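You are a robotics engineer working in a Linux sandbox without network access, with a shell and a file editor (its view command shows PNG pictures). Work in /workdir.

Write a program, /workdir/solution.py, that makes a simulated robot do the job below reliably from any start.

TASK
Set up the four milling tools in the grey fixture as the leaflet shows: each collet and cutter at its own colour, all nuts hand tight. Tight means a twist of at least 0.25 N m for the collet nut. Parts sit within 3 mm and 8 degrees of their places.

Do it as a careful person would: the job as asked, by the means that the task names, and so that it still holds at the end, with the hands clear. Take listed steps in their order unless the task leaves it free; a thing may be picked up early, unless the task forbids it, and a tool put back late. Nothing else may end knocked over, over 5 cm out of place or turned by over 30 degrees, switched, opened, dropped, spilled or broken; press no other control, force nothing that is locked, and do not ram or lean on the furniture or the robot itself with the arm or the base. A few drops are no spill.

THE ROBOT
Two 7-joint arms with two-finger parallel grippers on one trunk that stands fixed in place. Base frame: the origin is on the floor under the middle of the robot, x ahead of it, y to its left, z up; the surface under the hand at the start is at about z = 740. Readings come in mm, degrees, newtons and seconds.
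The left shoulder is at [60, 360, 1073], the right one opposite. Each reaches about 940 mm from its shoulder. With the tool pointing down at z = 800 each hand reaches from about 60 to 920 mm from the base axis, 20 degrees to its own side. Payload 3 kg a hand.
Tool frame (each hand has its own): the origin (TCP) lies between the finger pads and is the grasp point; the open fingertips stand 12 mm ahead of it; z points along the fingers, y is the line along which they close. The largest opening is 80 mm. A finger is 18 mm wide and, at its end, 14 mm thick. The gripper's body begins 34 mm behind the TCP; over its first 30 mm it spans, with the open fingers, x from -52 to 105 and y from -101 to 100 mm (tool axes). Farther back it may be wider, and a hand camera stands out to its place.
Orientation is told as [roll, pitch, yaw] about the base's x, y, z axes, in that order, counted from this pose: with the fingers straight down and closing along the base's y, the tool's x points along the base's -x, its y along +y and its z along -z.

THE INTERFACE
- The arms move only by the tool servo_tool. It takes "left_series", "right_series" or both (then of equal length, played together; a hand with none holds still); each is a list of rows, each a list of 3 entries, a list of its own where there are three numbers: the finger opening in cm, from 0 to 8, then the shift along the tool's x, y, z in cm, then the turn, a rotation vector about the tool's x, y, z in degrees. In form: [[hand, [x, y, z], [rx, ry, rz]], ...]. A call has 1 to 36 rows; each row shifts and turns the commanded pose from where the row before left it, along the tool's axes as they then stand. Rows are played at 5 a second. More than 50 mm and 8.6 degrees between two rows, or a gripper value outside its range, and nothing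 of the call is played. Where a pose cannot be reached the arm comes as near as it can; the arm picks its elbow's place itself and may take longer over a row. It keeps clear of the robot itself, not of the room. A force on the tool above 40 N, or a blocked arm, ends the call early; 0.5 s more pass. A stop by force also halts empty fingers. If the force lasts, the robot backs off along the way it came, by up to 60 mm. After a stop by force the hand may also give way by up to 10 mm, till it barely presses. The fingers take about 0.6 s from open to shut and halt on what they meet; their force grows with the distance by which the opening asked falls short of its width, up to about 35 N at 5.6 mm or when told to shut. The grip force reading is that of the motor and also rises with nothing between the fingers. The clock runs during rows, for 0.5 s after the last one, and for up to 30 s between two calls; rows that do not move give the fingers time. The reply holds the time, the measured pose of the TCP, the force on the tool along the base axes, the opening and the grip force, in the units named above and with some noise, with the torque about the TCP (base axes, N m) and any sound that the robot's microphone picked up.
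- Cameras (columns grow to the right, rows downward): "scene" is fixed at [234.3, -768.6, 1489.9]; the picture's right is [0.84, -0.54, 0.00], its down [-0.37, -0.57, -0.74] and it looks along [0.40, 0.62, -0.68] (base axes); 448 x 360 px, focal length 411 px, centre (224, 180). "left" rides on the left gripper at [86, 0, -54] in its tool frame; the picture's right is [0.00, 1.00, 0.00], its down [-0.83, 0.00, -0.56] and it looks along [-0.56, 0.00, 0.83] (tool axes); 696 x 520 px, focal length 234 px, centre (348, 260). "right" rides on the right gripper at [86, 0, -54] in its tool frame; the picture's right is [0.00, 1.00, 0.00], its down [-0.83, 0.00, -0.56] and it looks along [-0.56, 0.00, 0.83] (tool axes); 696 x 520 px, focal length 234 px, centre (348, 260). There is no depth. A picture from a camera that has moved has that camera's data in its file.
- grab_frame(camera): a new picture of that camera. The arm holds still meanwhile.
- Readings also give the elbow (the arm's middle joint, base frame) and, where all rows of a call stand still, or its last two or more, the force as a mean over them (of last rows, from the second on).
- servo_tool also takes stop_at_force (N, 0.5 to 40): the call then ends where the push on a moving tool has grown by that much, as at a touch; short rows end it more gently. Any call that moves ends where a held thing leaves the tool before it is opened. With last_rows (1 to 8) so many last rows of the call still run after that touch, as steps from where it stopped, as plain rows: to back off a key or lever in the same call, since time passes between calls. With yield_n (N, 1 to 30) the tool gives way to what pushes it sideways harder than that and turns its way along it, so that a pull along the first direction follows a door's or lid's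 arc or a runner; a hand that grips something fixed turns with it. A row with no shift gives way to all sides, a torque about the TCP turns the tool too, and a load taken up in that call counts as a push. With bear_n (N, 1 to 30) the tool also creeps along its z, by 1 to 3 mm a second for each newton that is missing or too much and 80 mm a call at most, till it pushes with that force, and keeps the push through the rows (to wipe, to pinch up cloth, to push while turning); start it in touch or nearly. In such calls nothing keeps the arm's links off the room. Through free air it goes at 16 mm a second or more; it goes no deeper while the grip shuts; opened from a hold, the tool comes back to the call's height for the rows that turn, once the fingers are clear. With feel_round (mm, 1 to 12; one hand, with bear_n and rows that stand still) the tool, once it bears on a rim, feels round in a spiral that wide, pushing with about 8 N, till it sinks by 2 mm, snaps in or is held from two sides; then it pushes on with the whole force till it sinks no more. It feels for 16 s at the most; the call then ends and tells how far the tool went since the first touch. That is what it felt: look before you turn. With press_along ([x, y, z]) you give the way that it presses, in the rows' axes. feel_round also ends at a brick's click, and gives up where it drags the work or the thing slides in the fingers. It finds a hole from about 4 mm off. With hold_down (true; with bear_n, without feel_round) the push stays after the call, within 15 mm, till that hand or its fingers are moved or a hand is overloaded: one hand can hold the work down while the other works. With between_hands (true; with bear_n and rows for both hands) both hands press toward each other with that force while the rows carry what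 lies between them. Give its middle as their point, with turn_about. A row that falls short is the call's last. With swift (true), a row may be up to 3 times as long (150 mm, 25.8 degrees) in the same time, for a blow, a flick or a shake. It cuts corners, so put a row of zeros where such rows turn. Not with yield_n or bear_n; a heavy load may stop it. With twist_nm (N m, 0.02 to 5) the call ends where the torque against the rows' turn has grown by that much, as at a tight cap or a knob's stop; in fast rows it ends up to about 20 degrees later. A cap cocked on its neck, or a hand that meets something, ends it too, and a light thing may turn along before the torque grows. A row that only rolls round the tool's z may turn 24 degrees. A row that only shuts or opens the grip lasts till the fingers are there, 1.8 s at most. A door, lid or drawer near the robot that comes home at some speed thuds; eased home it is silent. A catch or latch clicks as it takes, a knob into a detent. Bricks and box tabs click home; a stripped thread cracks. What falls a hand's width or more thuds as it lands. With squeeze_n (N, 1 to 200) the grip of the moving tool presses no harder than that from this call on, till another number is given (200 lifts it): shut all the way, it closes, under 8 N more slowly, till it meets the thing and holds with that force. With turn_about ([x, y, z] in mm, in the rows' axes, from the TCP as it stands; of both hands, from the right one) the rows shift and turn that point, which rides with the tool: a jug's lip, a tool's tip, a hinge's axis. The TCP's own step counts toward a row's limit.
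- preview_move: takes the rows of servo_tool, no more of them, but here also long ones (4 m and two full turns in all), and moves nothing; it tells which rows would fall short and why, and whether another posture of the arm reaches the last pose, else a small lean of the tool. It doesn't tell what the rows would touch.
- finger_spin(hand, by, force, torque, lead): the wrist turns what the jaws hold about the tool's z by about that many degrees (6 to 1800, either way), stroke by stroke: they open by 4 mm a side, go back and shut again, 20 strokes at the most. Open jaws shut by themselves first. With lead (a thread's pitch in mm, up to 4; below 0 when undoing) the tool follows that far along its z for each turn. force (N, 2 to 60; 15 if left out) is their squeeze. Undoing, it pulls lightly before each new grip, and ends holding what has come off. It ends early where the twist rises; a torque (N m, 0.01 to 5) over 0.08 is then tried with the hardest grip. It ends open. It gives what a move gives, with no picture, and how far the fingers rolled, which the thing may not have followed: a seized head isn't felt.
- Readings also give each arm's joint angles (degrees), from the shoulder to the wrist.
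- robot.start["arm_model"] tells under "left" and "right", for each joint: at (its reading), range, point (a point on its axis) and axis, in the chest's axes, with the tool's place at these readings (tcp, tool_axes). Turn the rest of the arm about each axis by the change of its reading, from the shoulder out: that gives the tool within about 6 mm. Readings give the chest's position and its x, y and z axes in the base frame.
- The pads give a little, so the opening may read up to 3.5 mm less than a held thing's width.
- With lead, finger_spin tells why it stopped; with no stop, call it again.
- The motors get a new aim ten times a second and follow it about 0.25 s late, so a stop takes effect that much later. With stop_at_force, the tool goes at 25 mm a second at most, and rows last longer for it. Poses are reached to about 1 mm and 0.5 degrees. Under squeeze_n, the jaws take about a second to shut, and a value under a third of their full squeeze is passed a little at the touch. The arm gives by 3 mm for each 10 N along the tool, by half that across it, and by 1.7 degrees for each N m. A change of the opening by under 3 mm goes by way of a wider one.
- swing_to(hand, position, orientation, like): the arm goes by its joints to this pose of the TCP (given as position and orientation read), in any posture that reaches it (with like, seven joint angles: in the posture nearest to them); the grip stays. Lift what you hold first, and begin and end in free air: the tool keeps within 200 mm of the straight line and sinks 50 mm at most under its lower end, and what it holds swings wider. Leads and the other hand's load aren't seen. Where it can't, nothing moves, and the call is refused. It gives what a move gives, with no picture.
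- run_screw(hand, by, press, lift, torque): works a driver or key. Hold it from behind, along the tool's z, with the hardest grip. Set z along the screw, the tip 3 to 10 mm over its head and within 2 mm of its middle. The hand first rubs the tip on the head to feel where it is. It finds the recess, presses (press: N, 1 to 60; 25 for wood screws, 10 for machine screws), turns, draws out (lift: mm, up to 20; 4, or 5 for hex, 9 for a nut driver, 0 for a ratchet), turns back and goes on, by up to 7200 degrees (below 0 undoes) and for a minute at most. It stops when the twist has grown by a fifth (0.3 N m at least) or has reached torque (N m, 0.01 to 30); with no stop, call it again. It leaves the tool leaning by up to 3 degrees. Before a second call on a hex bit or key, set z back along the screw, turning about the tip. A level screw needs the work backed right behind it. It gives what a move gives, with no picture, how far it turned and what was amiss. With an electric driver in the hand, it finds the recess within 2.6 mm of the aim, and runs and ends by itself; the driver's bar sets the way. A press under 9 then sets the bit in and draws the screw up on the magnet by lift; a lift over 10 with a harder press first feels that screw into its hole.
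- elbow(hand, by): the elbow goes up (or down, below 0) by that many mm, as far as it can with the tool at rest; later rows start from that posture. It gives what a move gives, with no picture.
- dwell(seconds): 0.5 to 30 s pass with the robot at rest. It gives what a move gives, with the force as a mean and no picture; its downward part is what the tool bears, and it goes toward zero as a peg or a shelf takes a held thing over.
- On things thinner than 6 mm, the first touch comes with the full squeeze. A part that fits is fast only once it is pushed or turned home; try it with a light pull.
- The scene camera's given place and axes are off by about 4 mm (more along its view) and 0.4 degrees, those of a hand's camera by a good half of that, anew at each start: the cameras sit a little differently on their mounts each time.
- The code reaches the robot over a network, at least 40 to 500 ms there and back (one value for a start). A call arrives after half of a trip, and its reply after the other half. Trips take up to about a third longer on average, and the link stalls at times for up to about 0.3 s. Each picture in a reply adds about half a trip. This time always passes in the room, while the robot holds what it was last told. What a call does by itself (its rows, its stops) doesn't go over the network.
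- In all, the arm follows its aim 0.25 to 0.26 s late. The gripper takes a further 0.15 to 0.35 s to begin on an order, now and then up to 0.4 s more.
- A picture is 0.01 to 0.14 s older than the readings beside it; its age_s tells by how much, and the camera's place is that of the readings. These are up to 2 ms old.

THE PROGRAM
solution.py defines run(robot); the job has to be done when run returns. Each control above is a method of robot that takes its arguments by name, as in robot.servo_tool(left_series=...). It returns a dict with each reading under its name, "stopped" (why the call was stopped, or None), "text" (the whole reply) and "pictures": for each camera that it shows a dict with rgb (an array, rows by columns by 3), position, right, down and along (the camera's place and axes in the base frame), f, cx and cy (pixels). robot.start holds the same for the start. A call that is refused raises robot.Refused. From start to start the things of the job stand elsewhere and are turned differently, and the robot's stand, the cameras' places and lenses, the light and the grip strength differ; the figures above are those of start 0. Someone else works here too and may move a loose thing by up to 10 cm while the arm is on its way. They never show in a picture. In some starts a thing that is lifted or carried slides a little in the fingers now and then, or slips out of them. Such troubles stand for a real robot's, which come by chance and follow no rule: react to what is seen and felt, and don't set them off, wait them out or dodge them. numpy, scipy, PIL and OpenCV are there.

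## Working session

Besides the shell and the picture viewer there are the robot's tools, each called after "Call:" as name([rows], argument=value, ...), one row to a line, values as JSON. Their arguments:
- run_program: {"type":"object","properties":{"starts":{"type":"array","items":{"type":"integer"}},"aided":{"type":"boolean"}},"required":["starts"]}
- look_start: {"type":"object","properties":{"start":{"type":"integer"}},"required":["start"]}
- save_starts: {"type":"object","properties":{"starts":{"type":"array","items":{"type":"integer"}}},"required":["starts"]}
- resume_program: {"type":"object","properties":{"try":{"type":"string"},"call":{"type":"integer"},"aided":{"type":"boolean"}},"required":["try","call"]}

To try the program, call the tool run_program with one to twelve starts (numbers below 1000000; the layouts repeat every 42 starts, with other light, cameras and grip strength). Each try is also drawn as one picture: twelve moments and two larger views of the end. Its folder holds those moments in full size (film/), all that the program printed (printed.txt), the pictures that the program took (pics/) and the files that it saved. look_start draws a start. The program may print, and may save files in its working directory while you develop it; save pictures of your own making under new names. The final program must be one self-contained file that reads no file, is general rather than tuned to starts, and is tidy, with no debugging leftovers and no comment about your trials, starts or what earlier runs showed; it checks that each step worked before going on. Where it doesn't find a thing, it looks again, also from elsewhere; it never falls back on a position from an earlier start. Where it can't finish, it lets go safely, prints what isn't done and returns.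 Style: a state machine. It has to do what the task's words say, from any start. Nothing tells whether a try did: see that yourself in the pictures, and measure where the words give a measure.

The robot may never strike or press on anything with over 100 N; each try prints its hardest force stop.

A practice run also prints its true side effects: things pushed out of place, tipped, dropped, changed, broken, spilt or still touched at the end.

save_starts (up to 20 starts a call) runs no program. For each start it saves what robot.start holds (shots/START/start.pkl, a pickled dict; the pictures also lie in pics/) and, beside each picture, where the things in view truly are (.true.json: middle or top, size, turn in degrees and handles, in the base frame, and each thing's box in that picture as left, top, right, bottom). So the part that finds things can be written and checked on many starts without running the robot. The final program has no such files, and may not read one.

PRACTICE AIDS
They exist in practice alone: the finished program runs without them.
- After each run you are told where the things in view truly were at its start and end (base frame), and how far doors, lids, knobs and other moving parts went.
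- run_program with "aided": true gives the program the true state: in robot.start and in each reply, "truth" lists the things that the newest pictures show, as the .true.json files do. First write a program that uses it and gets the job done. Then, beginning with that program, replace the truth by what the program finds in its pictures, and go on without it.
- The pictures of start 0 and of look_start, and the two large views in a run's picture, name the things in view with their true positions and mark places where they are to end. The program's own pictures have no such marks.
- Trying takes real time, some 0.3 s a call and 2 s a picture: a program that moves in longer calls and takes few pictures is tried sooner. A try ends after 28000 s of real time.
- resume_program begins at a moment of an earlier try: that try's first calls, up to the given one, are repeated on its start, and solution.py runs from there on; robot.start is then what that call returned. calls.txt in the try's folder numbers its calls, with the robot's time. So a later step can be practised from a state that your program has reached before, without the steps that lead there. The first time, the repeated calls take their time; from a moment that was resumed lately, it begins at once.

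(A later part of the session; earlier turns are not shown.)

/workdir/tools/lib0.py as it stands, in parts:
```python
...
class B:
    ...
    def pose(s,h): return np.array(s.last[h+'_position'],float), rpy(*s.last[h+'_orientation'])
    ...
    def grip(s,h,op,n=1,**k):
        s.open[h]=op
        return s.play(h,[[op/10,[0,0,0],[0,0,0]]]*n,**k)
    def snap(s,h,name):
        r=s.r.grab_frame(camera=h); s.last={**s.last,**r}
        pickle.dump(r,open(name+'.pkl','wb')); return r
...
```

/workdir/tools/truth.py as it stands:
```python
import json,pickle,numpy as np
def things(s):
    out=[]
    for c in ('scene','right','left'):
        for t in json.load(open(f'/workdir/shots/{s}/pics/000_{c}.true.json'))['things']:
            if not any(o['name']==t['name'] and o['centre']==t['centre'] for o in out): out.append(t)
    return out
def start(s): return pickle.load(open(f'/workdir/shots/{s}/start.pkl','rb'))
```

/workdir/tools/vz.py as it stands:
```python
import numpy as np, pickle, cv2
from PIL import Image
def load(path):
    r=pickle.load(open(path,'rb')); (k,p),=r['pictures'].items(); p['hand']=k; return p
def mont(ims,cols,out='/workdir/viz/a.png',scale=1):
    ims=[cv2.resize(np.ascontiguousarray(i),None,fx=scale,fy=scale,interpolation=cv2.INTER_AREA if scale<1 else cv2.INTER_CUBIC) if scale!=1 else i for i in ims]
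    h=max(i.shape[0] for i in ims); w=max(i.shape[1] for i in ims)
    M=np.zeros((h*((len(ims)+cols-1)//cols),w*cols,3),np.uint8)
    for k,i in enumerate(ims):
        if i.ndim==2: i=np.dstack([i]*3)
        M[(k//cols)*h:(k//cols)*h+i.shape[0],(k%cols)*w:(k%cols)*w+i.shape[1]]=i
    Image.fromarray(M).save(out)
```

View /workdir/viz/a.png

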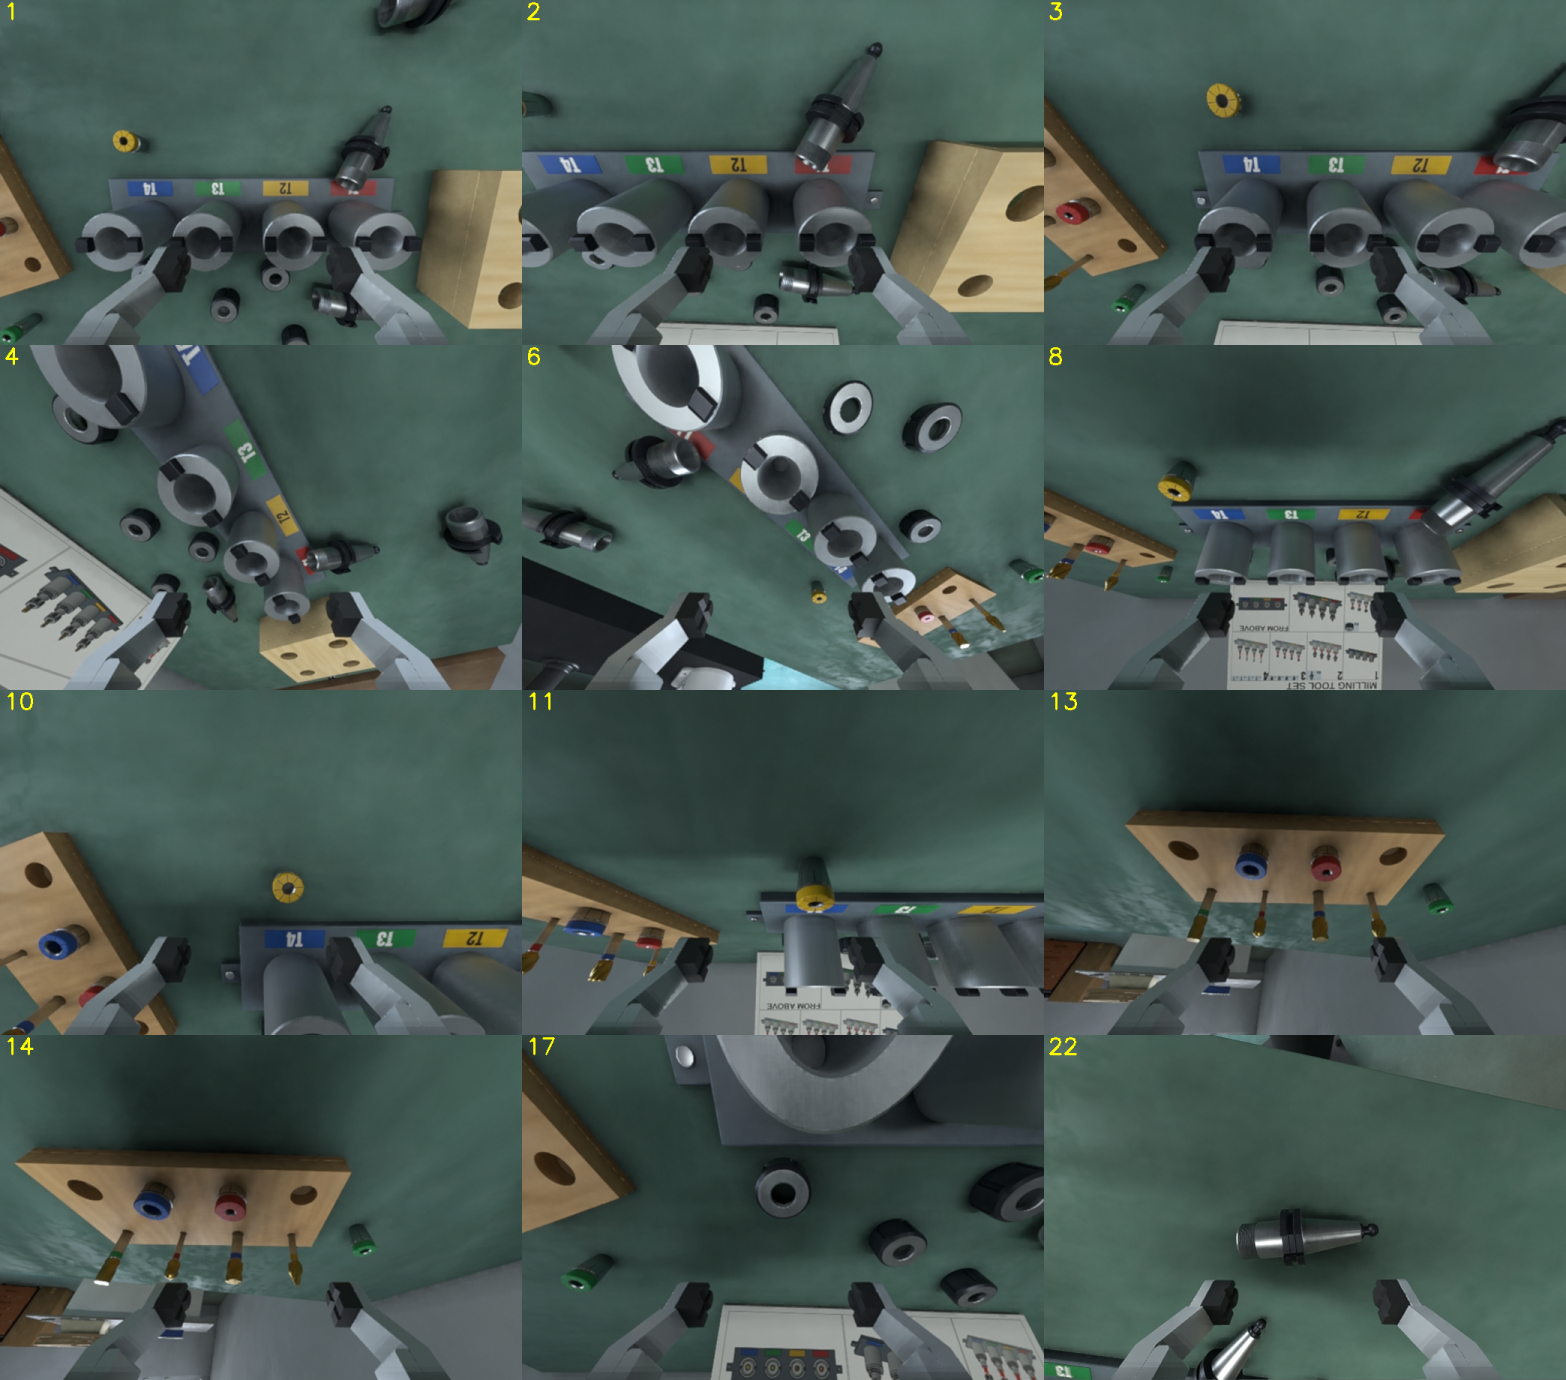

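```bash
cd /workdir/tools; cat >> vz.py <<'E'
def axes(p): return np.array([p['right'],p['down'],p['along']])
def proj(p,X):
    c=(np.asarray(X,float)-p['position'])@axes(p).T
    return np.stack([p['cx']+p['f']*c[...,0]/c[...,2],p['cy']+p['f']*c[...,1]/c[...,2]],-1)
def ray(p,uv):
    d=np.array([(uv[0]-p['cx'])/p['f'],(uv[1]-p['cy'])/p['f'],1])@axes(p); return d/np.linalg.norm(d)
def tri(obs):
    A=np.zeros((3,3)); b=np.zeros(3)
    for p,uv in obs:
        d=ray(p,uv); M=np.eye(3)-np.outer(d,d); A+=M; b+=M@p['position']
    return np.linalg.solve(A,b)
def plane(p,o,u,v,us,vs):
    X=np.asarray(o,float)+us[None,:,None]*np.asarray(u,float)+vs[:,None,None]*np.asarray(v,float)
    m=(proj(p,X)-.5).astype(np.float32)
    return cv2.remap(p['rgb'],m[...,0],m[...,1],cv2.INTER_CUBIC)
def grid(a,us,vs,step=10):
    a=a.copy()
    for k in range(int(np.ceil(min(us)/step)),int(max(us)//step)+1):
        i=int(np.argmin(abs(us-k*step))); a[::4,i]=(255,255,0) if k%5==0 else (0,200,255)
        if k%5==0: cv2.putText(a,str(k*step),(i+2,12),0,.45,(255,255,0),1)
    for k in range(int(np.ceil(min(vs)/step)),int(max(vs)//step)+1):
        i=int(np.argmin(abs(vs-k*step))); a[i,::4]=(255,255,0) if k%5==0 else (0,200,255)
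        if k%5==0: cv2.putText(a,str(k*step),(2,i-2),0,.45,(255,255,0),1)
    return a
E
python3 -c "
from vz import *
P={k:load(f'../runs/006_start0/c{k:02d}.pkl') for k in range(26)}
s=1/.75
print(tri([(P[1],(293*s,241*s)),(P[2],((727-522)*s,240*s)),(P[3],((1440-1044)*s,240*s)),(P[4],(251*s,(562-345)*s)),(P[6],((779-522)*s,(474-345)*s))]))
print(tri([(P[1],(285*s,188*s)),(P[2],((738-522)*s,165*s)),(P[3],((1420-1044)*s,164*s)),(P[4],(283*s,(515-345)*s)),(P[8],((1363-1044)*s,(514-345)*s))]))
us=np.arange(-320,80,.28); vs=np.arange(570,720,.28)
a=plane(P[0],[0,0,818],[0,1,0],[1,0,0],us,vs); b=plane(P[7],[0,0,748],[0,1,0],[1,0,0],us,vs)
mont([grid(a,us,vs),grid(b,us,vs)],1)
"
```

```text
[683.13510878 -77.47122181 814.25048856]
[633.39209018 -78.77613224 752.76373198]
```

View /workdir/viz/a.png

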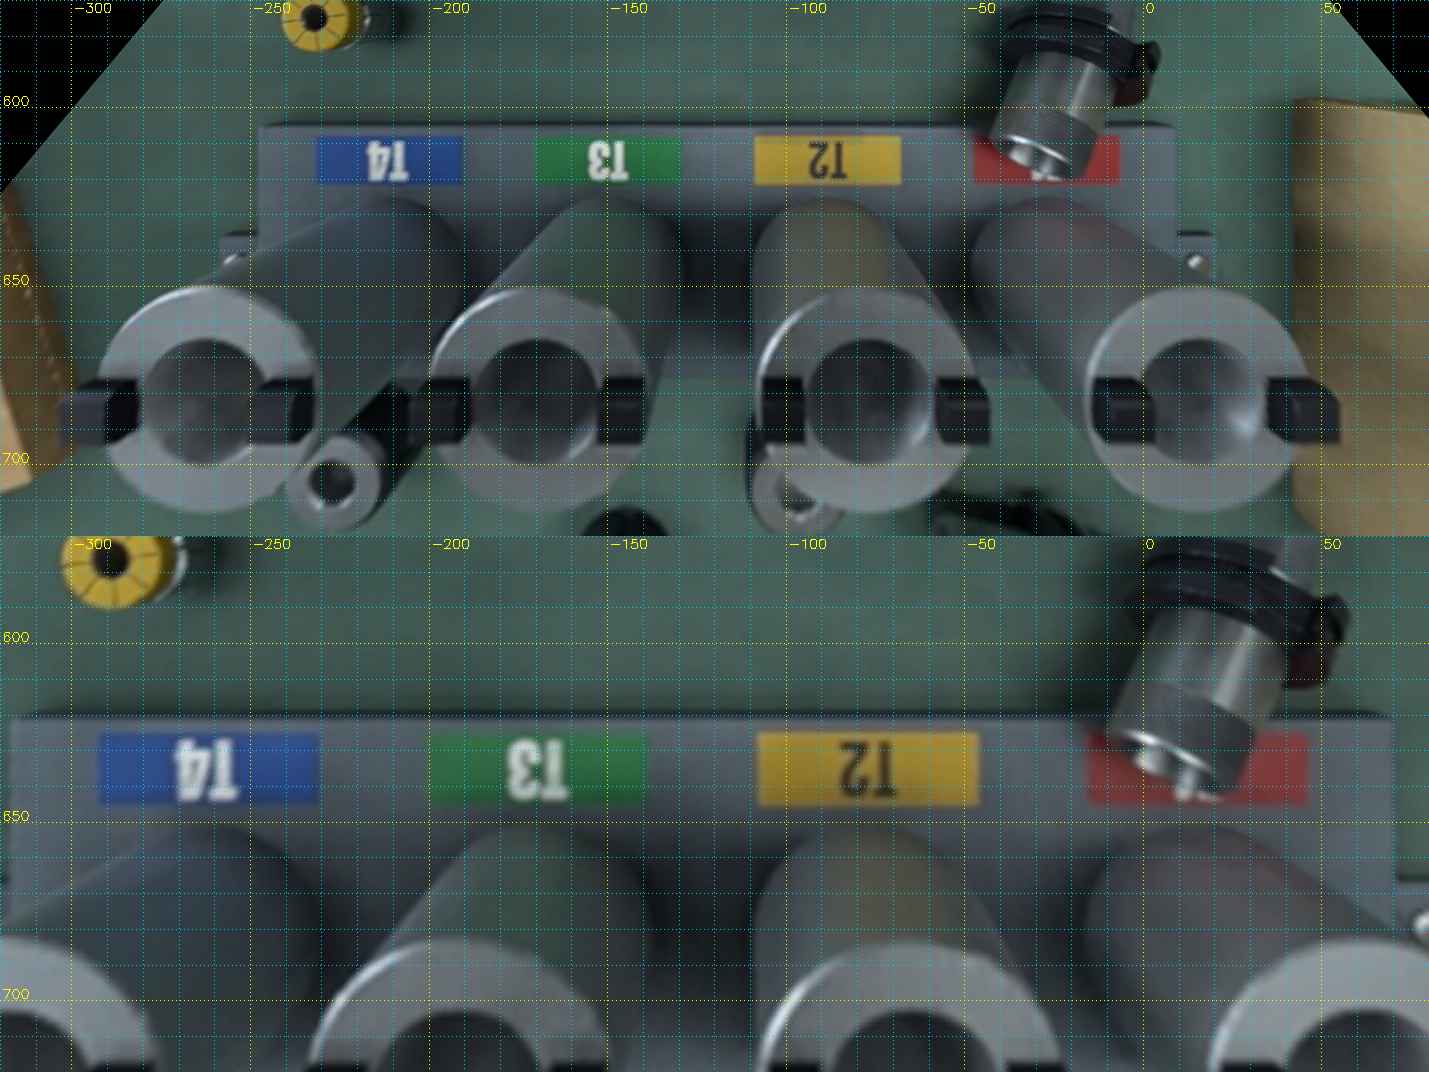

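```bash
cd /workdir/tools; cat > ef.py <<'E'
import numpy as np, cv2
from scipy.spatial.transform import Rotation as Rot
from vz import *
def campose(p,d):
    A=axes(p); return p['position']+d[:3]@A, Rot.from_rotvec(np.radians(d[3:6])).as_matrix().T@A
def project(p,d,X):
    c,A=campose(p,d); q=(X-c)@A.T; z=np.maximum(q[...,2],1)
    f=p['f']*(1+(d[6]/100 if len(d)>6 else 0))
    return np.stack([p['cx']-.5+f*q[...,0]/z,p['cy']-.5+f*q[...,1]/z],-1)
SELF=np.zeros((520,696),np.uint8)
for s in (1,-1):
    cv2.fillPoly(SELF,[np.array([[348+s*x,y] for x,y in [(85,315),(140,315),(165,355),(235,405),(285,460),(140,460),(135,420),(85,395)]])],1)
SELF[450:]=1
def find(p,uv,n,k):
    ts=np.arange(-k-1,k+1.01,.5); t=np.stack([-n[:,1],n[:,0]],1)
    img=p.setdefault('fl',p['rgb'].astype(np.float32))
    prof=0
    for o in (-1,0,1):
        m=(uv[:,None]+o*t[:,None]+ts[None,:,None]*n[:,None]).astype(np.float32)
        prof=prof+cv2.remap(img,m[...,0],m[...,1],cv2.INTER_CUBIC)/3
    g=np.linalg.norm(prof[:,2:]-prof[:,:-2],axis=2); ts=ts[1:-1]
    pk=np.zeros_like(g); pk[:,1:-1]=np.where((g[:,1:-1]>=g[:,2:])&(g[:,1:-1]>g[:,:-2]),g[:,1:-1],0)
    sc=np.sqrt(pk)*np.exp(-.5*(ts/k)**2); j=np.clip(sc.argmax(1),1,len(ts)-2); i=np.arange(len(j))
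    a,b,c=g[i,j-1],g[i,j],g[i,j+1]
    off=ts[j]+.25*(a-c)/np.minimum(a-2*b+c,-1e-6)
    w=np.clip((pk[i,j]-3)/10,0,1)
    return np.where(w>0,off,0),w
def fit(model,x0,shots,cam,ks=(8,6,4,3,2,2,2),free=None,fitcam=False,verbose=False):
    """model(x,eye)->P,T,vis"""
    x=np.array(x0,float); free=list(range(len(x))) if free is None else free
    hands=sorted(cam); nc=len(cam[hands[0]])
    for k in ks:
        J=[];r=[];W=[]
        for p in shots:
            d=cam[p['hand']]; eye=campose(p,d)[0]
            P,T,vis=model(x,eye); uv=project(p,d,P)
            vis=vis&(uv[:,0]>k+2)&(uv[:,0]<693-k)&(uv[:,1]>k+2)&(uv[:,1]<517-k)
            vis[vis]=SELF[uv[vis,1].astype(int),uv[vis,0].astype(int)]==0
            if vis.sum()<5: continue
            uv=uv[vis]; t=project(p,d,P[vis]+.05*T[vis])-uv; t/=np.linalg.norm(t,axis=1)[:,None]+1e-12
            n=np.stack([t[:,1],-t[:,0]],1); off,w=find(p,uv,n,k)
            j=np.zeros((len(uv),len(free)+nc*len(hands)))
            for a,i in enumerate(free):
                y=x.copy(); y[i]+=.01; j[:,a]=((project(p,d,model(y,eye)[0][vis])-uv)*n).sum(1)/.01
            if fitcam:
                for i in range(nc):
                    e=d.copy(); e[i]+=.01; j[:,len(free)+nc*hands.index(p['hand'])+i]=((project(p,e,P[vis])-uv)*n).sum(1)/.01
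            J.append(j); r.append(off); W.append(w)
        J=np.vstack(J); r=np.concatenate(r); W=np.concatenate(W); dx=np.zeros(J.shape[1])
        for it in range(5):
            w=W/(1+((r-J@dx)/(k/5 if it>1 else k/2))**2)
            dx=np.linalg.solve(J.T@(J*w[:,None])+np.eye(len(dx))*.5,J.T@(w*r))
        x[free]+=dx[:len(free)]
        if fitcam:
            for a,h in enumerate(hands): cam[h]=cam[h]+dx[len(free)+nc*a:len(free)+nc*a+nc]
        if verbose: print(k,len(r),'med',np.median(abs((r-J@dx)[W>.3])).round(3))
    return x
def draw(p,d,P,col=(255,0,255),scale=1,img=None):
    img=cv2.resize(p['rgb'],None,fx=scale,fy=scale,interpolation=cv2.INTER_CUBIC) if img is None else img
    for u,v in (project(p,d,P)+.5)*scale-.5:
        if 0<=u<img.shape[1]-1 and 0<=v<img.shape[0]-1: img[int(round(v)),int(round(u))]=col
    return img
def seg(a,b,n):
    a=np.array(a,float);b=np.array(b,float); s=(np.arange(n)+.5)/n
    return a+s[:,None]*(b-a),np.tile((b-a)/np.linalg.norm(b-a),(n,1))
def circ(c,r,an):
    return np.array(c,float)+r*np.stack([np.cos(an),np.sin(an),0*an],1),np.stack([-np.sin(an),np.cos(an),0*an],1)
E
cat > m1.py <<'E'
from ef import *
P={k:load(f'../runs/006_start0/c{k:02d}.pkl') for k in range(26)}
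names='x y yaw pitch Ro Ri ztop zpl lx lw lh front half back keyz keyw keyi keyo'.split()
x0=[680,-124,0,90,30,17,820,752,-45,60,20,-60,188,40,829,15,17.5,29.5]
def model(x,eye):
    X,Y,yaw,pitch,Ro,Ri,zt,zp,lx,lw,lh,front,half,back,kz,kw,ki,ko=x
    R=Rot.from_euler('z',yaw,degrees=True).as_matrix(); o=np.array([X,Y,0]); e=R.T@(eye-o)
    L=[];an=np.radians(np.r_[-50:51:5,130:231:5])
    for i in range(4):
        y=(i-1.5)*pitch
        L+=[circ([0,y,zt],Ro,an),circ([0,y,zt],Ri,an)]
        for s in(-1,1):
            L+=[seg([lx+s*lh/2,y-lw/2,zp],[lx+s*lh/2,y+lw/2,zp],14),seg([lx-lh/2,y+s*lw/2,zp],[lx+lh/2,y+s*lw/2,zp],6)]
            for t in(-1,1): L+=[seg([t*kw/2,y+s*ki,kz],[t*kw/2,y+s*ko,kz],4)]
            L+=[seg([-kw/2,y+s*ki,kz],[kw/2,y+s*ki,kz],4),seg([-kw/2,y+s*ko,kz],[kw/2,y+s*ko,kz],4)]
    L+=[seg([front,-half,zp],[front,half,zp],40),seg([back,-half,zp],[back,half,zp],40)]+[seg([front,s*half,zp],[back,s*half,zp],14) for s in(-1,1)]
    Q=np.vstack([l[0] for l in L]);T=np.vstack([l[1] for l in L]); vis=np.ones(len(Q),bool)
    for i in range(4):
        for s in np.linspace(.02,.8,30):
            q=Q+(e-Q)*s; vis&=~((np.hypot(q[:,0],q[:,1]-(i-1.5)*pitch)<Ro)&(q[:,2]<zt-.5))
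    return Q@R.T+o,T@R.T,vis
if __name__=='__main__':
  cam={'left':np.zeros(6),'right':np.zeros(6)}
  sh=[P[k] for k in (0,1,2,3,4,5,6,7,8,9,10,15,18,19,20)]
  x=fit(model,x0,sh,cam,free=[0,1,2,6,7],fitcam=True,ks=(10,8,6))
  x=fit(model,x,sh,cam,fitcam=True,verbose=True,ks=(8,6,4,3,2,2,2))
  print(dict(zip(names,x.round(2).tolist()))); print({k:v.round(2) for k,v in cam.items()})
  pickle.dump((x,cam),open('m1.pkl','wb'))
  cam={k:np.r_[v,0] for k,v in cam.items()}
  x2=fit(model,x,sh,cam,fitcam=True,verbose=True,ks=(2,2,2)); print(x2.round(2),{k:v.round(2) for k,v in cam.items()})
  ims=[]
  for k in (2,6):
    p=P[k];d=cam[p['hand']];Q,T,v=model(x2,campose(p,d)[0]); ims.append(draw(p,d,Q[v],scale=2)[(260 if k==2 else 100):(760 if k==2 else 600)])
  mont(ims,1)
E
time python3 m1.py
```

```text
8 7744 med 0.567
6 7798 med 0.531
4 7835 med 0.485
3 7854 med 0.434
2 7880 med 0.387
2 7882 med 0.379
2 7890 med 0.374
{'x': 680.16, 'y': -121.28, 'yaw': -0.07, 'pitch': 90.42, 'Ro': 30.44, 'Ri': 17.3, 'ztop': 819.49, 'zpl': 751.58, 'lx': -46.08, 'lw': 60.28, 'lh': 19.96, 'front': -59.98, 'half': 189.8, 'back': 43.87, 'keyz': 821.6, 'keyw': 16.12, 'keyi': 17.29, 'keyo': 31.12}
{'left': array([ 0.46, -0.81,  1.71, -0.33, -0.29,  0.23]), 'right': array([ 1.46, -0.96,  1.95, -0.1 ,  0.03,  0.06])}
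2 7892 med 0.365
2 7896 med 0.364
2 7899 med 0.361
[ 6.8016e+02 -1.2130e+02 -6.0000e-02  9.0430e+01  3.0440e+01  1.7290e+01
  8.1944e+02  7.5163e+02 -4.6160e+01  6.0300e+01  1.9990e+01 -6.0070e+01
  1.8981e+02  4.3890e+01  8.2119e+02  1.5900e+01  1.7270e+01  3.0930e+01] {'left': array([ 0.52, -0.77,  1.73, -0.31, -0.31,  0.23, -0.02]), 'right': array([ 1.45, -0.96,  2.68, -0.08,  0.02,  0.06, -0.42])}
real	0m26.109s
user	0m18.166s
sys	0m0.339s
```

View /workdir/viz/a.png

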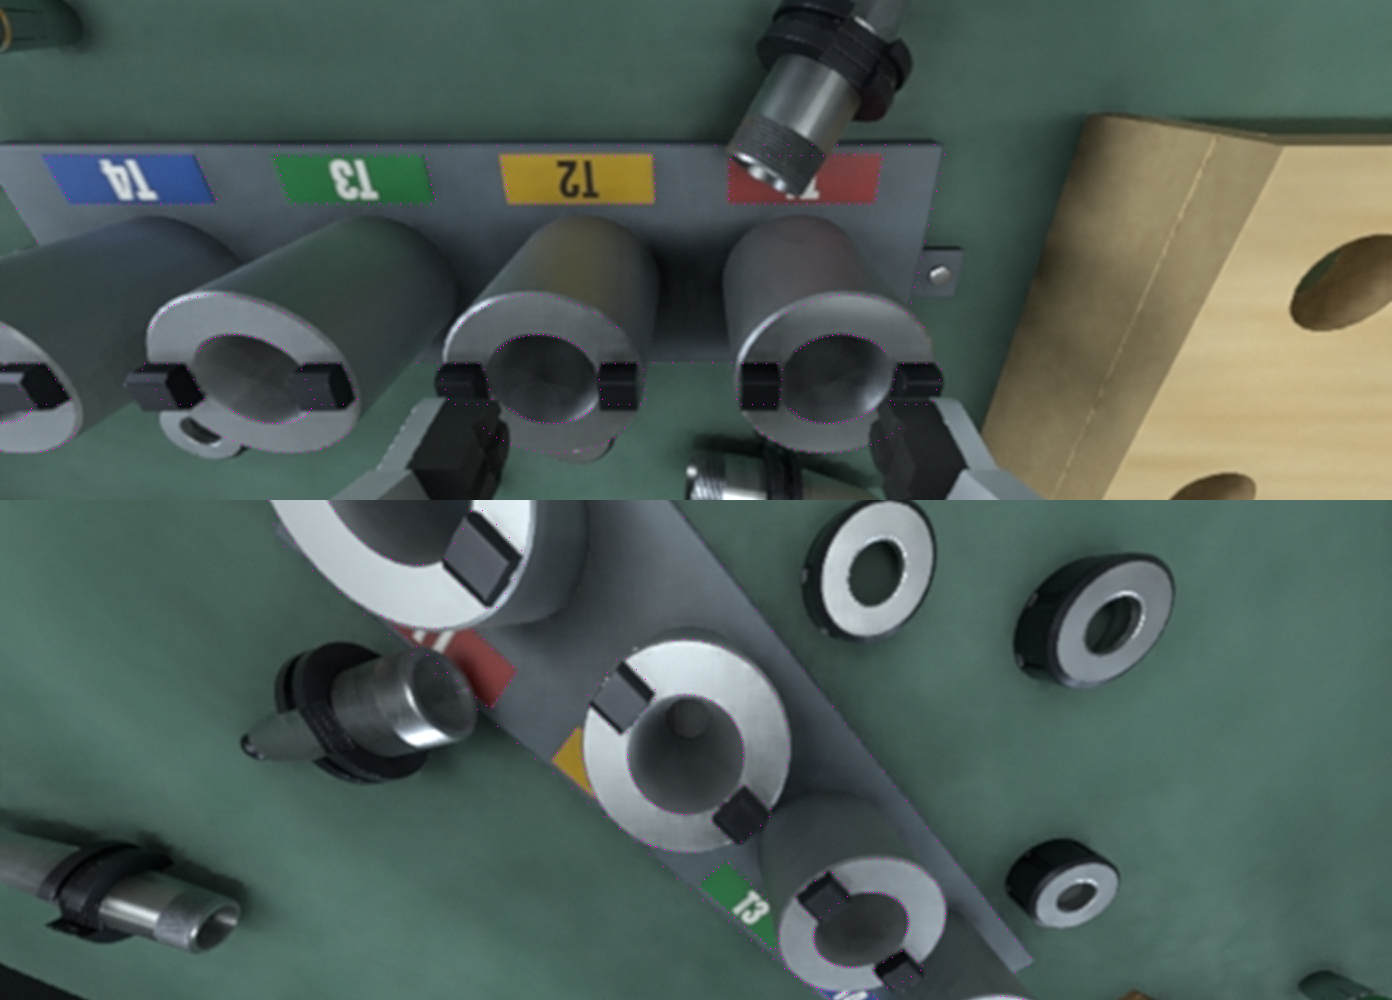

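```bash
cd /workdir/tools; cat > m2.py <<'E'
import ef
from m1 import *
def project(p,d,X):
    c,A=campose(p,d); q=(X-c)@A.T; z=np.maximum(q[...,2],1)
    u,v=q[...,0]/z,q[...,1]/z; r2=np.minimum(u*u+v*v,4)
    f=p['f']*(1+d[6]/100+d[7]/100*r2)
    return np.stack([p['cx']-.5+f*u+d[8],p['cy']-.5+f*v+d[9]],-1)
ef.project=project
x,cam=pickle.load(open('m1.pkl','rb'))
cam={k:np.r_[v,0,0,0,0] for k,v in cam.items()}
ids=(0,1,2,3,4,5,6,7,8,9,10,15,18,19,20)
sh=[P[k] for k in ids]
x=fit(model,x,sh,cam,fitcam=True,verbose=True,ks=(3,2,2,2,2))
print(dict(zip(names,x.round(2).tolist()))); print({k:v.round(2).tolist() for k,v in cam.items()})
pickle.dump((x,cam),open('m2.pkl','wb'))
for k in ids:
    p=P[k]; c={p['hand']:cam[p['hand']].copy()}
    y=fit(model,x,[p],c,free=[0,1],ks=(2,2),verbose=False); print(k,(y-x)[:2].round(2),p['age_s'],end=' | ')
E
time python3 m2.py
```

```text
3 7884 med 0.404
2 7898 med 0.37
2 7904 med 0.36
2 7906 med 0.354
2 7905 med 0.349
{'x': 680.18, 'y': -121.28, 'yaw': -0.07, 'pitch': 90.47, 'Ro': 30.45, 'Ri': 17.32, 'ztop': 819.36, 'zpl': 751.76, 'lx': -46.27, 'lw': 60.35, 'lh': 20.02, 'front': -60.18, 'half': 189.82, 'back': 43.95, 'keyz': 820.86, 'keyw': 15.62, 'keyi': 17.35, 'keyo': 30.53}
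{'left': [1.03, -1.82, 2.61, 0.31, -0.65, 0.24, -0.44, 0.57, -0.73, -3.84], 'right': [1.64, -1.09, 2.8, 0.04, 0.07, 0.05, -0.55, 0.05, 0.44, -0.65]}
0 [ 0.02 -0.05] 0.122 | 1 [ 0.03 -0.14] 0.129 | 2 [-0.12 -0.64] 0.131 | 3 [-0.04  0.12] 0.135 | 4 [-0.22 -0.1 ] 0.122 | 5 [-0.12 -0.07] 0.131 | 6 [ 0.04 -0.13] 0.132 | 7 [ 0.22 -0.18] 0.108 | 8 [0.11 0.09] 0.135 | 9 [0.18 0.81] 0.139 | 10 [0.18 0.1 ] 0.125 | 15 [0.01 0.53] 0.134 | 18 [-0.04  0.34] 0.14 | 19 [-0.01  0.36] 0.129 | 20 [0.37 0.56] 0.138 | 
real	0m11.709s
user	0m8.671s
sys	0m0.187s
```

```bash
cd /workdir/tools; cat > m3.py <<'E'
from m1 import *
x,cam=pickle.load(open('m1.pkl','rb'))
def cor(p):
    c,A=campose(p,cam[p['hand']]); return dict(p,position=c,right=A[0],down=A[1],along=A[2])
Q={k:cor(p) for k,p in P.items()}
def side(p,c,us,vs):
    d=np.r_[c[:2],0]-np.r_[p['position'][:2],0]; d/=np.linalg.norm(d); print('eye',p['position'].round(),np.linalg.norm(p['position'][:2]-c[:2]).round())
    return grid(plane(p,[c[0],c[1],0],[d[1],-d[0],0],[0,0,1],us,vs),us,vs,5)
if __name__=='__main__':
    us=np.arange(-65,65,.1); vs=np.arange(-28,28,.1)
    a=np.radians(-77); print(Q[22]['position'])
    A=grid(plane(Q[22],[426,32,763],[np.cos(a),np.sin(a),0],[-np.sin(a),np.cos(a),0],us,vs),us,vs,5)
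    us=np.arange(-13,13,.1); vs=np.arange(822,738,-.15)
    B=np.hstack([side(Q[11],np.array([576,-267]),us,vs)]+[side(Q[13],np.array(c),us,vs) for c in [(642,-518),(756,-481),(585,-537),(699,-500)]])
    mont([A,B],1)
E
python3 m3.py
```

```text
[378.46073239  74.6904152  909.14406714]
eye [ 471. -289.  821.] 108.0
eye [ 628. -348.  870.] 171.0
eye [ 628. -348.  870.] 185.0
eye [ 628. -348.  870.] 194.0
eye [ 628. -348.  870.] 168.0
```

View /workdir/viz/a.png

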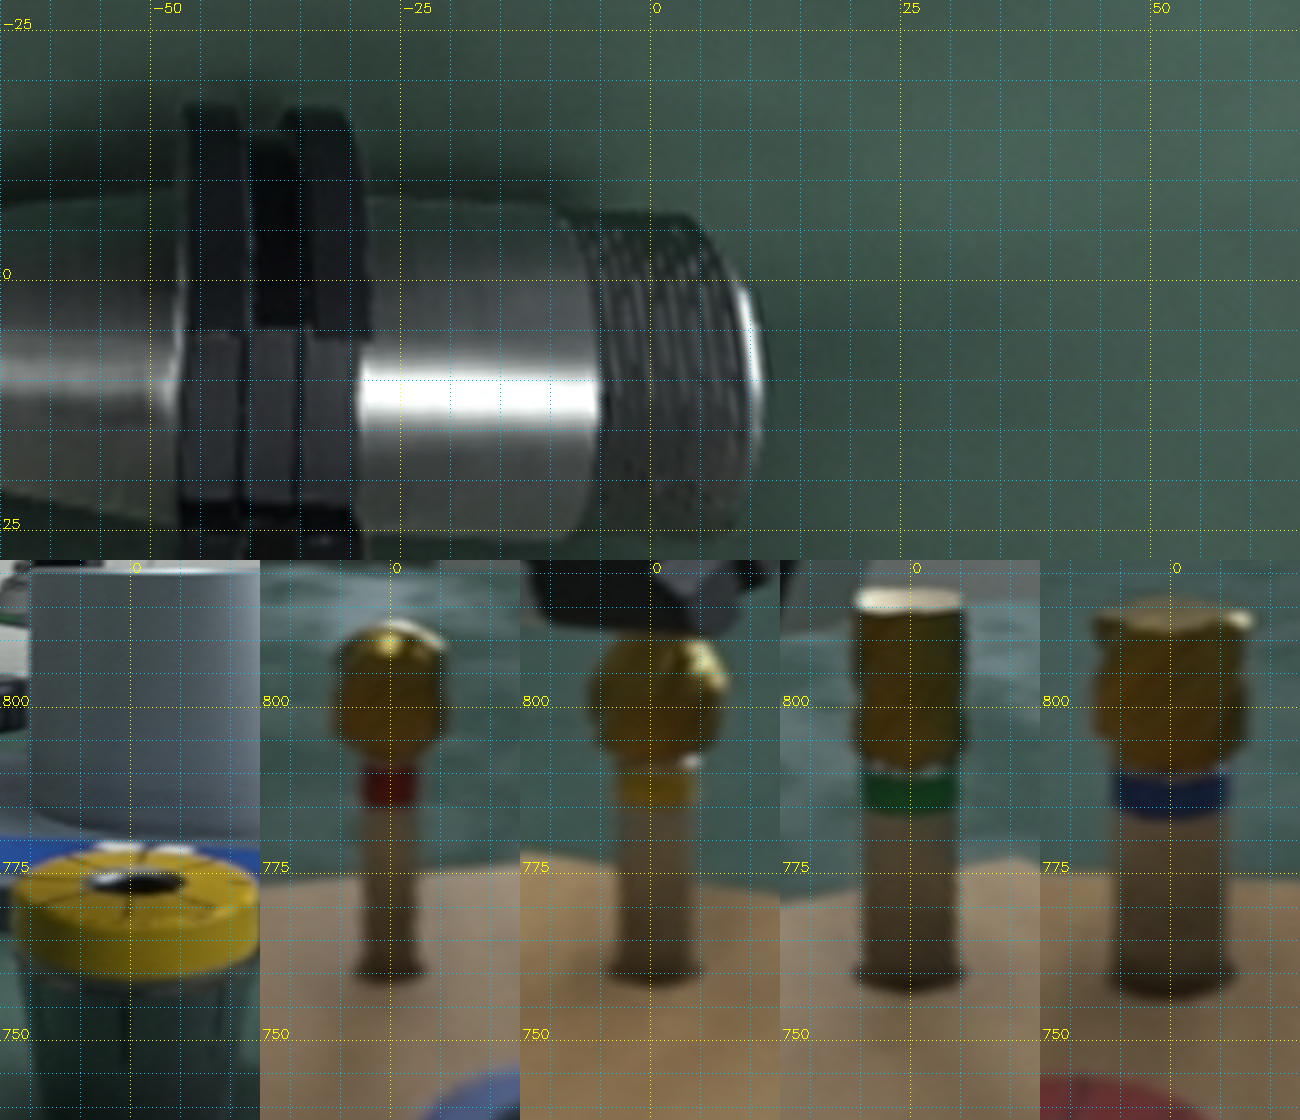

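```bash
cd /workdir/tools; python3 -c "
from m3 import *
us=np.arange(-65,65,.1); vs=np.arange(-28,28,.1)
a=np.radians(-75)
g=lambda i:(255*(i/255.)**.6).astype(np.uint8)
A=grid(g(plane(Q[22],[421,85,763],[np.cos(a),np.sin(a),0],[-np.sin(a),np.cos(a),0],us,vs)),us,vs,5)
us=np.arange(-22,22,.1); vs=np.arange(-22,22,.1)
N=grid(g(plane(Q[17],[755,-268,765],[0,1,0],[1,0,0],us,vs)),us,vs,5)
C=grid(g(plane(Q[10],[576,-267,774],[0,1,0],[1,0,0],us,vs)),us,vs,5)
vs=np.arange(779,735,-.1)
D=side(Q[11],np.array([576,-267]),us,vs)
mont([A,np.hstack([N,C,D])],1)
"
```

```text
eye [ 471. -289.  821.] 108.0
```

View /workdir/viz/a.png

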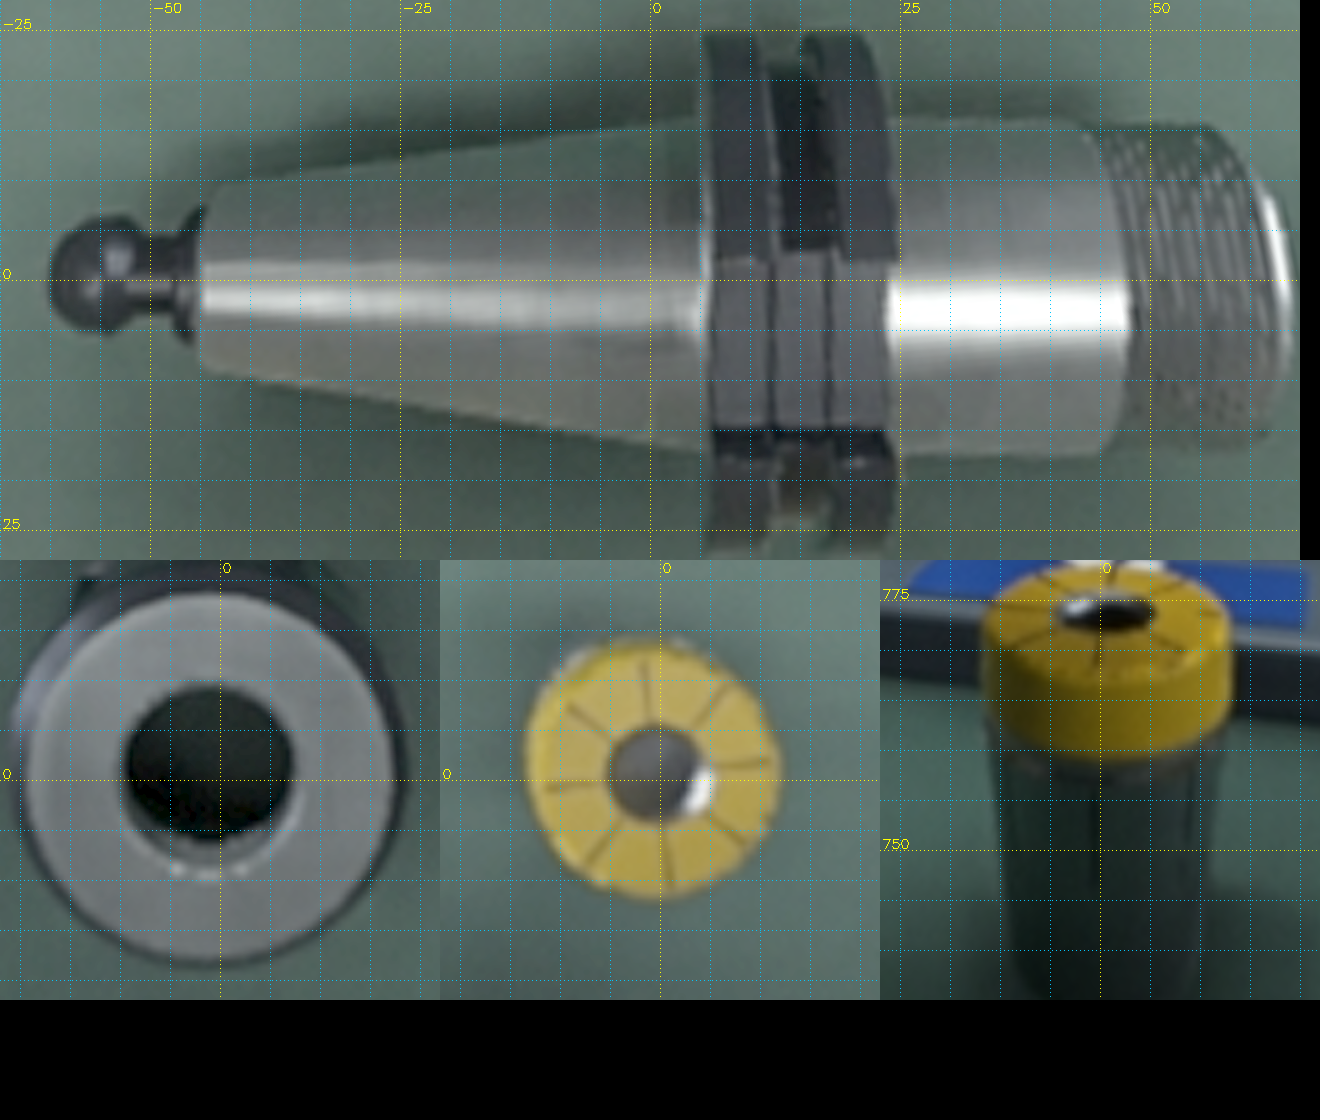

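```bash
cd /workdir
cat > tools/kin.py <<'E'
class Chain:
    def __init__(s,m,chest):
        s.at=np.array(m['at']); s.lim=np.array(m['range']); s.pt=np.array(m['point'])+chest; s.ax=np.array(m['axis'])
        s.ax/=np.linalg.norm(s.ax,axis=1)[:,None]
        s.tcp=np.array(m['tcp'])+chest; s.R=np.array(m['tool_axes']).T
        s.K=np.array([np.cross(np.eye(3),a) for a in s.ax])
    def fk(s,q):
        a=np.radians(q-s.at); R=np.broadcast_to(np.eye(3),(len(q),3,3)); t=np.zeros((len(q),3)); P=[];A=[]
        for j in range(7):
            P.append(R@s.pt[j]+t); A.append(R@s.ax[j])
            R=R@(np.eye(3)+np.sin(a[:,j,None,None])*s.K[j]+(1-np.cos(a[:,j,None,None]))*(s.K[j]@s.K[j]))
            t=P[-1]-R@s.pt[j]
        return R@s.tcp+t,R@s.R,np.stack(P,1),np.stack(A,1)
E
cat > /tmp/e.py <<'E'
def run(robot):
    b=B(robot)
    ch={h:Chain(robot.start['arm_model'][h],np.array(robot.start['chest position'])) for h in('left','right')}
    def chk(h):
        p,R,_,_=ch[h].fk(np.array([b.last[h+'_joint angles']])); p0,Ra=b.pose(h)
        print('   fk err',(p[0]-p0).round(1),np.degrees(Rot.from_matrix(R[0]@Ra.T).as_rotvec()).round(2))
    def sw(h,p,o,like=None):
        t=b.last['t']
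        try:
            b.last=robot.swing_to(hand=h,position=p,orientation=o,**({'like':like} if like else {}))
        except robot.Refused as e: print('refused',p,o,e); return
        print(h,p,o,'dt %.1f'%(b.last['t']-t),b.last[h+'_position'],b.last[h+'_orientation'],b.last[h+'_joint angles'],b.last['stopped']); chk(h)
    sw('left',[520,120,1050],[0,0,90]); print(b.last['text'][-400:])
    sw('right',[520,-220,1000],[0,-50,90]); b.snap('right','g0')
    sw('left',[520,120,1050],[0,0,0]); b.snap('right','g1')
    sw('left',[520,120,1050],[0,0,-90]); b.snap('right','g2')
    b.grip('left',20); b.snap('right','g3'); b.snap('left','g4')
    b.grip('left',0); b.snap('left','g5'); b.grip('left',80)
    sw('right',[300,-600,1100],[0,0,0])
    for p,o,l in [([700,100,1000],[0,0,180],None),([850,100,1000],[0,30,170],None),([650,0,1000],[-45,0,0],None),([650,0,1000],[0,45,90],None),([500,0,1000],[0,45,0],None),([500,0,1000],[0,-45,0],None),([500,200,1000],[0,0,0],[0,0,0,120,0,60,0]),([500,200,1000],[0,0,0],[-30,20,40,120,-10,60,0]),([300,600,1100],[0,0,0],None)]:
        sw('left',p,o,l)
    r=robot.preview_move(right_series=[[8,[-60,0,30],[0,0,0]]]); print(r)
    r=robot.preview_move(right_series=[[8,[-20,30,10],[0,0,0]]]); print(r)
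E
cat tools/lib0.py tools/kin.py /tmp/e.py > solution.py
```

```text
(no output)
```

Call:
run_program(starts=[0])

```text
start 0: the program ran to its end; ended at 44 s after 25 calls; force stops 0; side effects: none; picture: runs/007_start0/film.png
truly, at the start (base frame, mm): tool holder middle [739.0, 402.0, 763.0], turned 160.0 degrees; red collet middle [681.0, -443.0, 763.0], turned -162.0 degrees; ball nose cutter middle [642.0, -518.0, 779.0], turned -162.0 degrees; tool holder middle [804.0, 25.0, 763.0], turned -103.0 degrees; yellow collet middle [576.0, -267.0, 757.0], turned -173.0 degrees; taper cutter middle [756.0, -481.0, 781.0], turned -162.0 degrees; tool holder middle [421.0, 85.0, 763.0], turned -75.0 degrees; green collet middle [840.0, -464.0, 757.0], turned -177.0 degrees; end cutter middle [585.0, -537.0, 781.0], turned -162.0 degrees; tool holder middle [579.0, 25.0, 761.0], turned -32.0 degrees; blue collet middle [624.0, -461.0, 763.0], turned -162.0 degrees; roughing cutter middle [699.0, -500.0, 780.0], turned -162.0 degrees; collet nut middle [874.0, -56.0, 752.0], turned -69.0 degrees; collet nut middle [758.0, -88.0, 752.0], turned -76.0 degrees; collet nut middle [809.0, -161.0, 752.0], turned 143.0 degrees; collet nut middle [755.0, -268.0, 752.0], turned -112.0 degrees
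truly, at the end (base frame, mm): red collet middle [681.0, -443.0, 763.0], turned -162.0 degrees; ball nose cutter middle [642.0, -518.0, 779.0], turned -162.0 degrees; tool holder middle [804.0, 25.0, 763.0], turned -103.0 degrees; yellow collet middle [576.0, -267.0, 757.0], turned -173.0 degrees; taper cutter middle [756.0, -481.0, 781.0], turned -162.0 degrees; tool holder middle [421.0, 85.0, 763.0], turned -75.0 degrees; green collet middle [840.0, -464.0, 757.0], turned -177.0 degrees; end cutter middle [585.0, -537.0, 781.0], turned -162.0 degrees; tool holder middle [579.0, 25.0, 761.0], turned -32.0 degrees; blue collet middle [624.0, -461.0, 763.0], turned -162.0 degrees; roughing cutter middle [699.0, -500.0, 780.0], turned -162.0 degrees; collet nut middle [874.0, -56.0, 752.0], turned -69.0 degrees; collet nut middle [758.0, -88.0, 752.0], turned -76.0 degrees; collet nut middle [809.0, -161.0, 752.0], turned 143.0 degrees; collet nut middle [755.0, -268.0, 752.0], turned -112.0 degrees
[0.2, -0.1, -0.2] [-9.9, -4.5, 37.0, 126.1, 2.9, 57.5, 25.1] None
   fk err [-0.6 -0.4 -0.1] [ 0.02 -0.03 -0.15]
left [520, 120, 1050] [0, 0, -90] dt 3.1 [520.2, 120.1, 1050.0] [0.1, -0.2, -90.1] [31.0, -3.7, -3.5, 126.2, -0.1, 57.3, -62.5] None
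   fk err [0.  0.4 0.1] [-0.01  0.    0.04]
right [300, -600, 1100] [0, 0, 0] dt 2.9 [299.4, -599.9, 1100.5] [0.2, -0.3, 0.0] [16.1, -62.2, -47.0, 147.4, -40.2, 85.8, -7.2] None
   fk err [ 0.1 -0.  -0.2] [-0.02 -0.03  0.03]
left [700, 100, 1000] [0, 0, 180] dt 2.8 [699.9, 100.4, 1000.3] [0.2, -0.2, 179.9] [-14.7, 38.2, 47.9, 87.4, -29.5, 67.8, -141.8] None
   fk err [-0.2 -0.3  0.7] [ 0.06 -0.03 -0.12]
left [850, 100, 1000] [0, 30, 170] dt 1.6 [849.6, 100.1, 1000.2] [0.0, 30.1, 169.8] [-2.9, 47.6, 30.8, 73.6, -40.6, 37.6, -150.1] None
   fk err [-0.3 -0.9  0.6] [-0.06 -0.11 -0.05]
left [650, 0, 1000] [-45, 0, 0] dt 4.0 [649.8, -0.3, 999.9] [-44.9, 0.0, 0.0] [25.8, 23.2, -1.5, 104.3, 59.7, 48.9, -15.4] None
   fk err [-0.2  0.4 -0.5] [ 0.01  0.14 -0.01]
left [650, 0, 1000] [0, 45, 90] dt 3.0 [650.3, 0.0, 1000.2] [0.0, 45.1, 90.1] [35.7, 23.8, -13.0, 103.9, 64.3, 51.9, 72.8] None
   fk err [-0.3  0.1 -0.7] [0.04 0.08 0.  ]
left [500, 0, 1000] [0, 45, 0] dt 2.0 [499.8, 0.6, 1000.1] [-0.2, 45.0, -0.3] [21.6, 32.6, 12.0, 84.4, 17.3, 101.9, 31.5] None
   fk err [ 0.  -0.2 -0.1] [-0.02 -0.02  0.07]
left [500, 0, 1000] [0, -45, 0] dt 3.0 [500.0, 0.3, 999.6] [-0.2, -44.9, 0.4] [-52.0, -26.3, 90.8, 139.8, -37.5, 7.9, 83.1] None
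   fk err [ 0.1 -0.3  0.4] [-0.11 -0.05 -0.06]
left [500, 200, 1000] [0, 0, 0] dt 3.1 [500.0, 200.0, 999.9] [-0.1, 0.2, 0.0] [8.3, -8.3, 11.5, 139.3, 2.4, 49.0, 18.2] None
   fk err [-0.2  0.5 -0.3] [-0.01 -0.    0.1 ]
left [500, 200, 1000] [0, 0, 0] dt 1.2 [500.2, 200.2, 999.7] [-0.1, 0.1, 0.1] [-1.9, -8.7, 21.7, 139.2, 4.4, 49.1, 16.8] None
   fk err [-0.2 -0.4  0. ] [0.03 0.07 0.02]
left [300, 600, 1100] [0, 0, 0] dt 2.2 [299.5, 600.0, 1099.9] [-0.3, -0.1, -0.1] [-17.3, -43.1, -23.9, 150.1, -16.7, 71.3, -29.9] None
   fk err [-0.  -0.2 -0.5] [ 0.02  0.02 -0.09]
{'stopped': None, 'text': 'right hand would fall short: row 1 (row 1: the arm is stretched; short by 79.0 mm and 0.0 degrees; no clear posture reaches the last pose from here)', 'right hand would fall short': 'row 1 (row 1: the arm is stretched; short by 79.0 mm and 0.0 degrees; no clear posture reaches the last pose from here)', 'pictures': {}}
{'stopped': None, 'text': 'every row is in reach', 'every row is in reach': '', 'pictures': {}}
```

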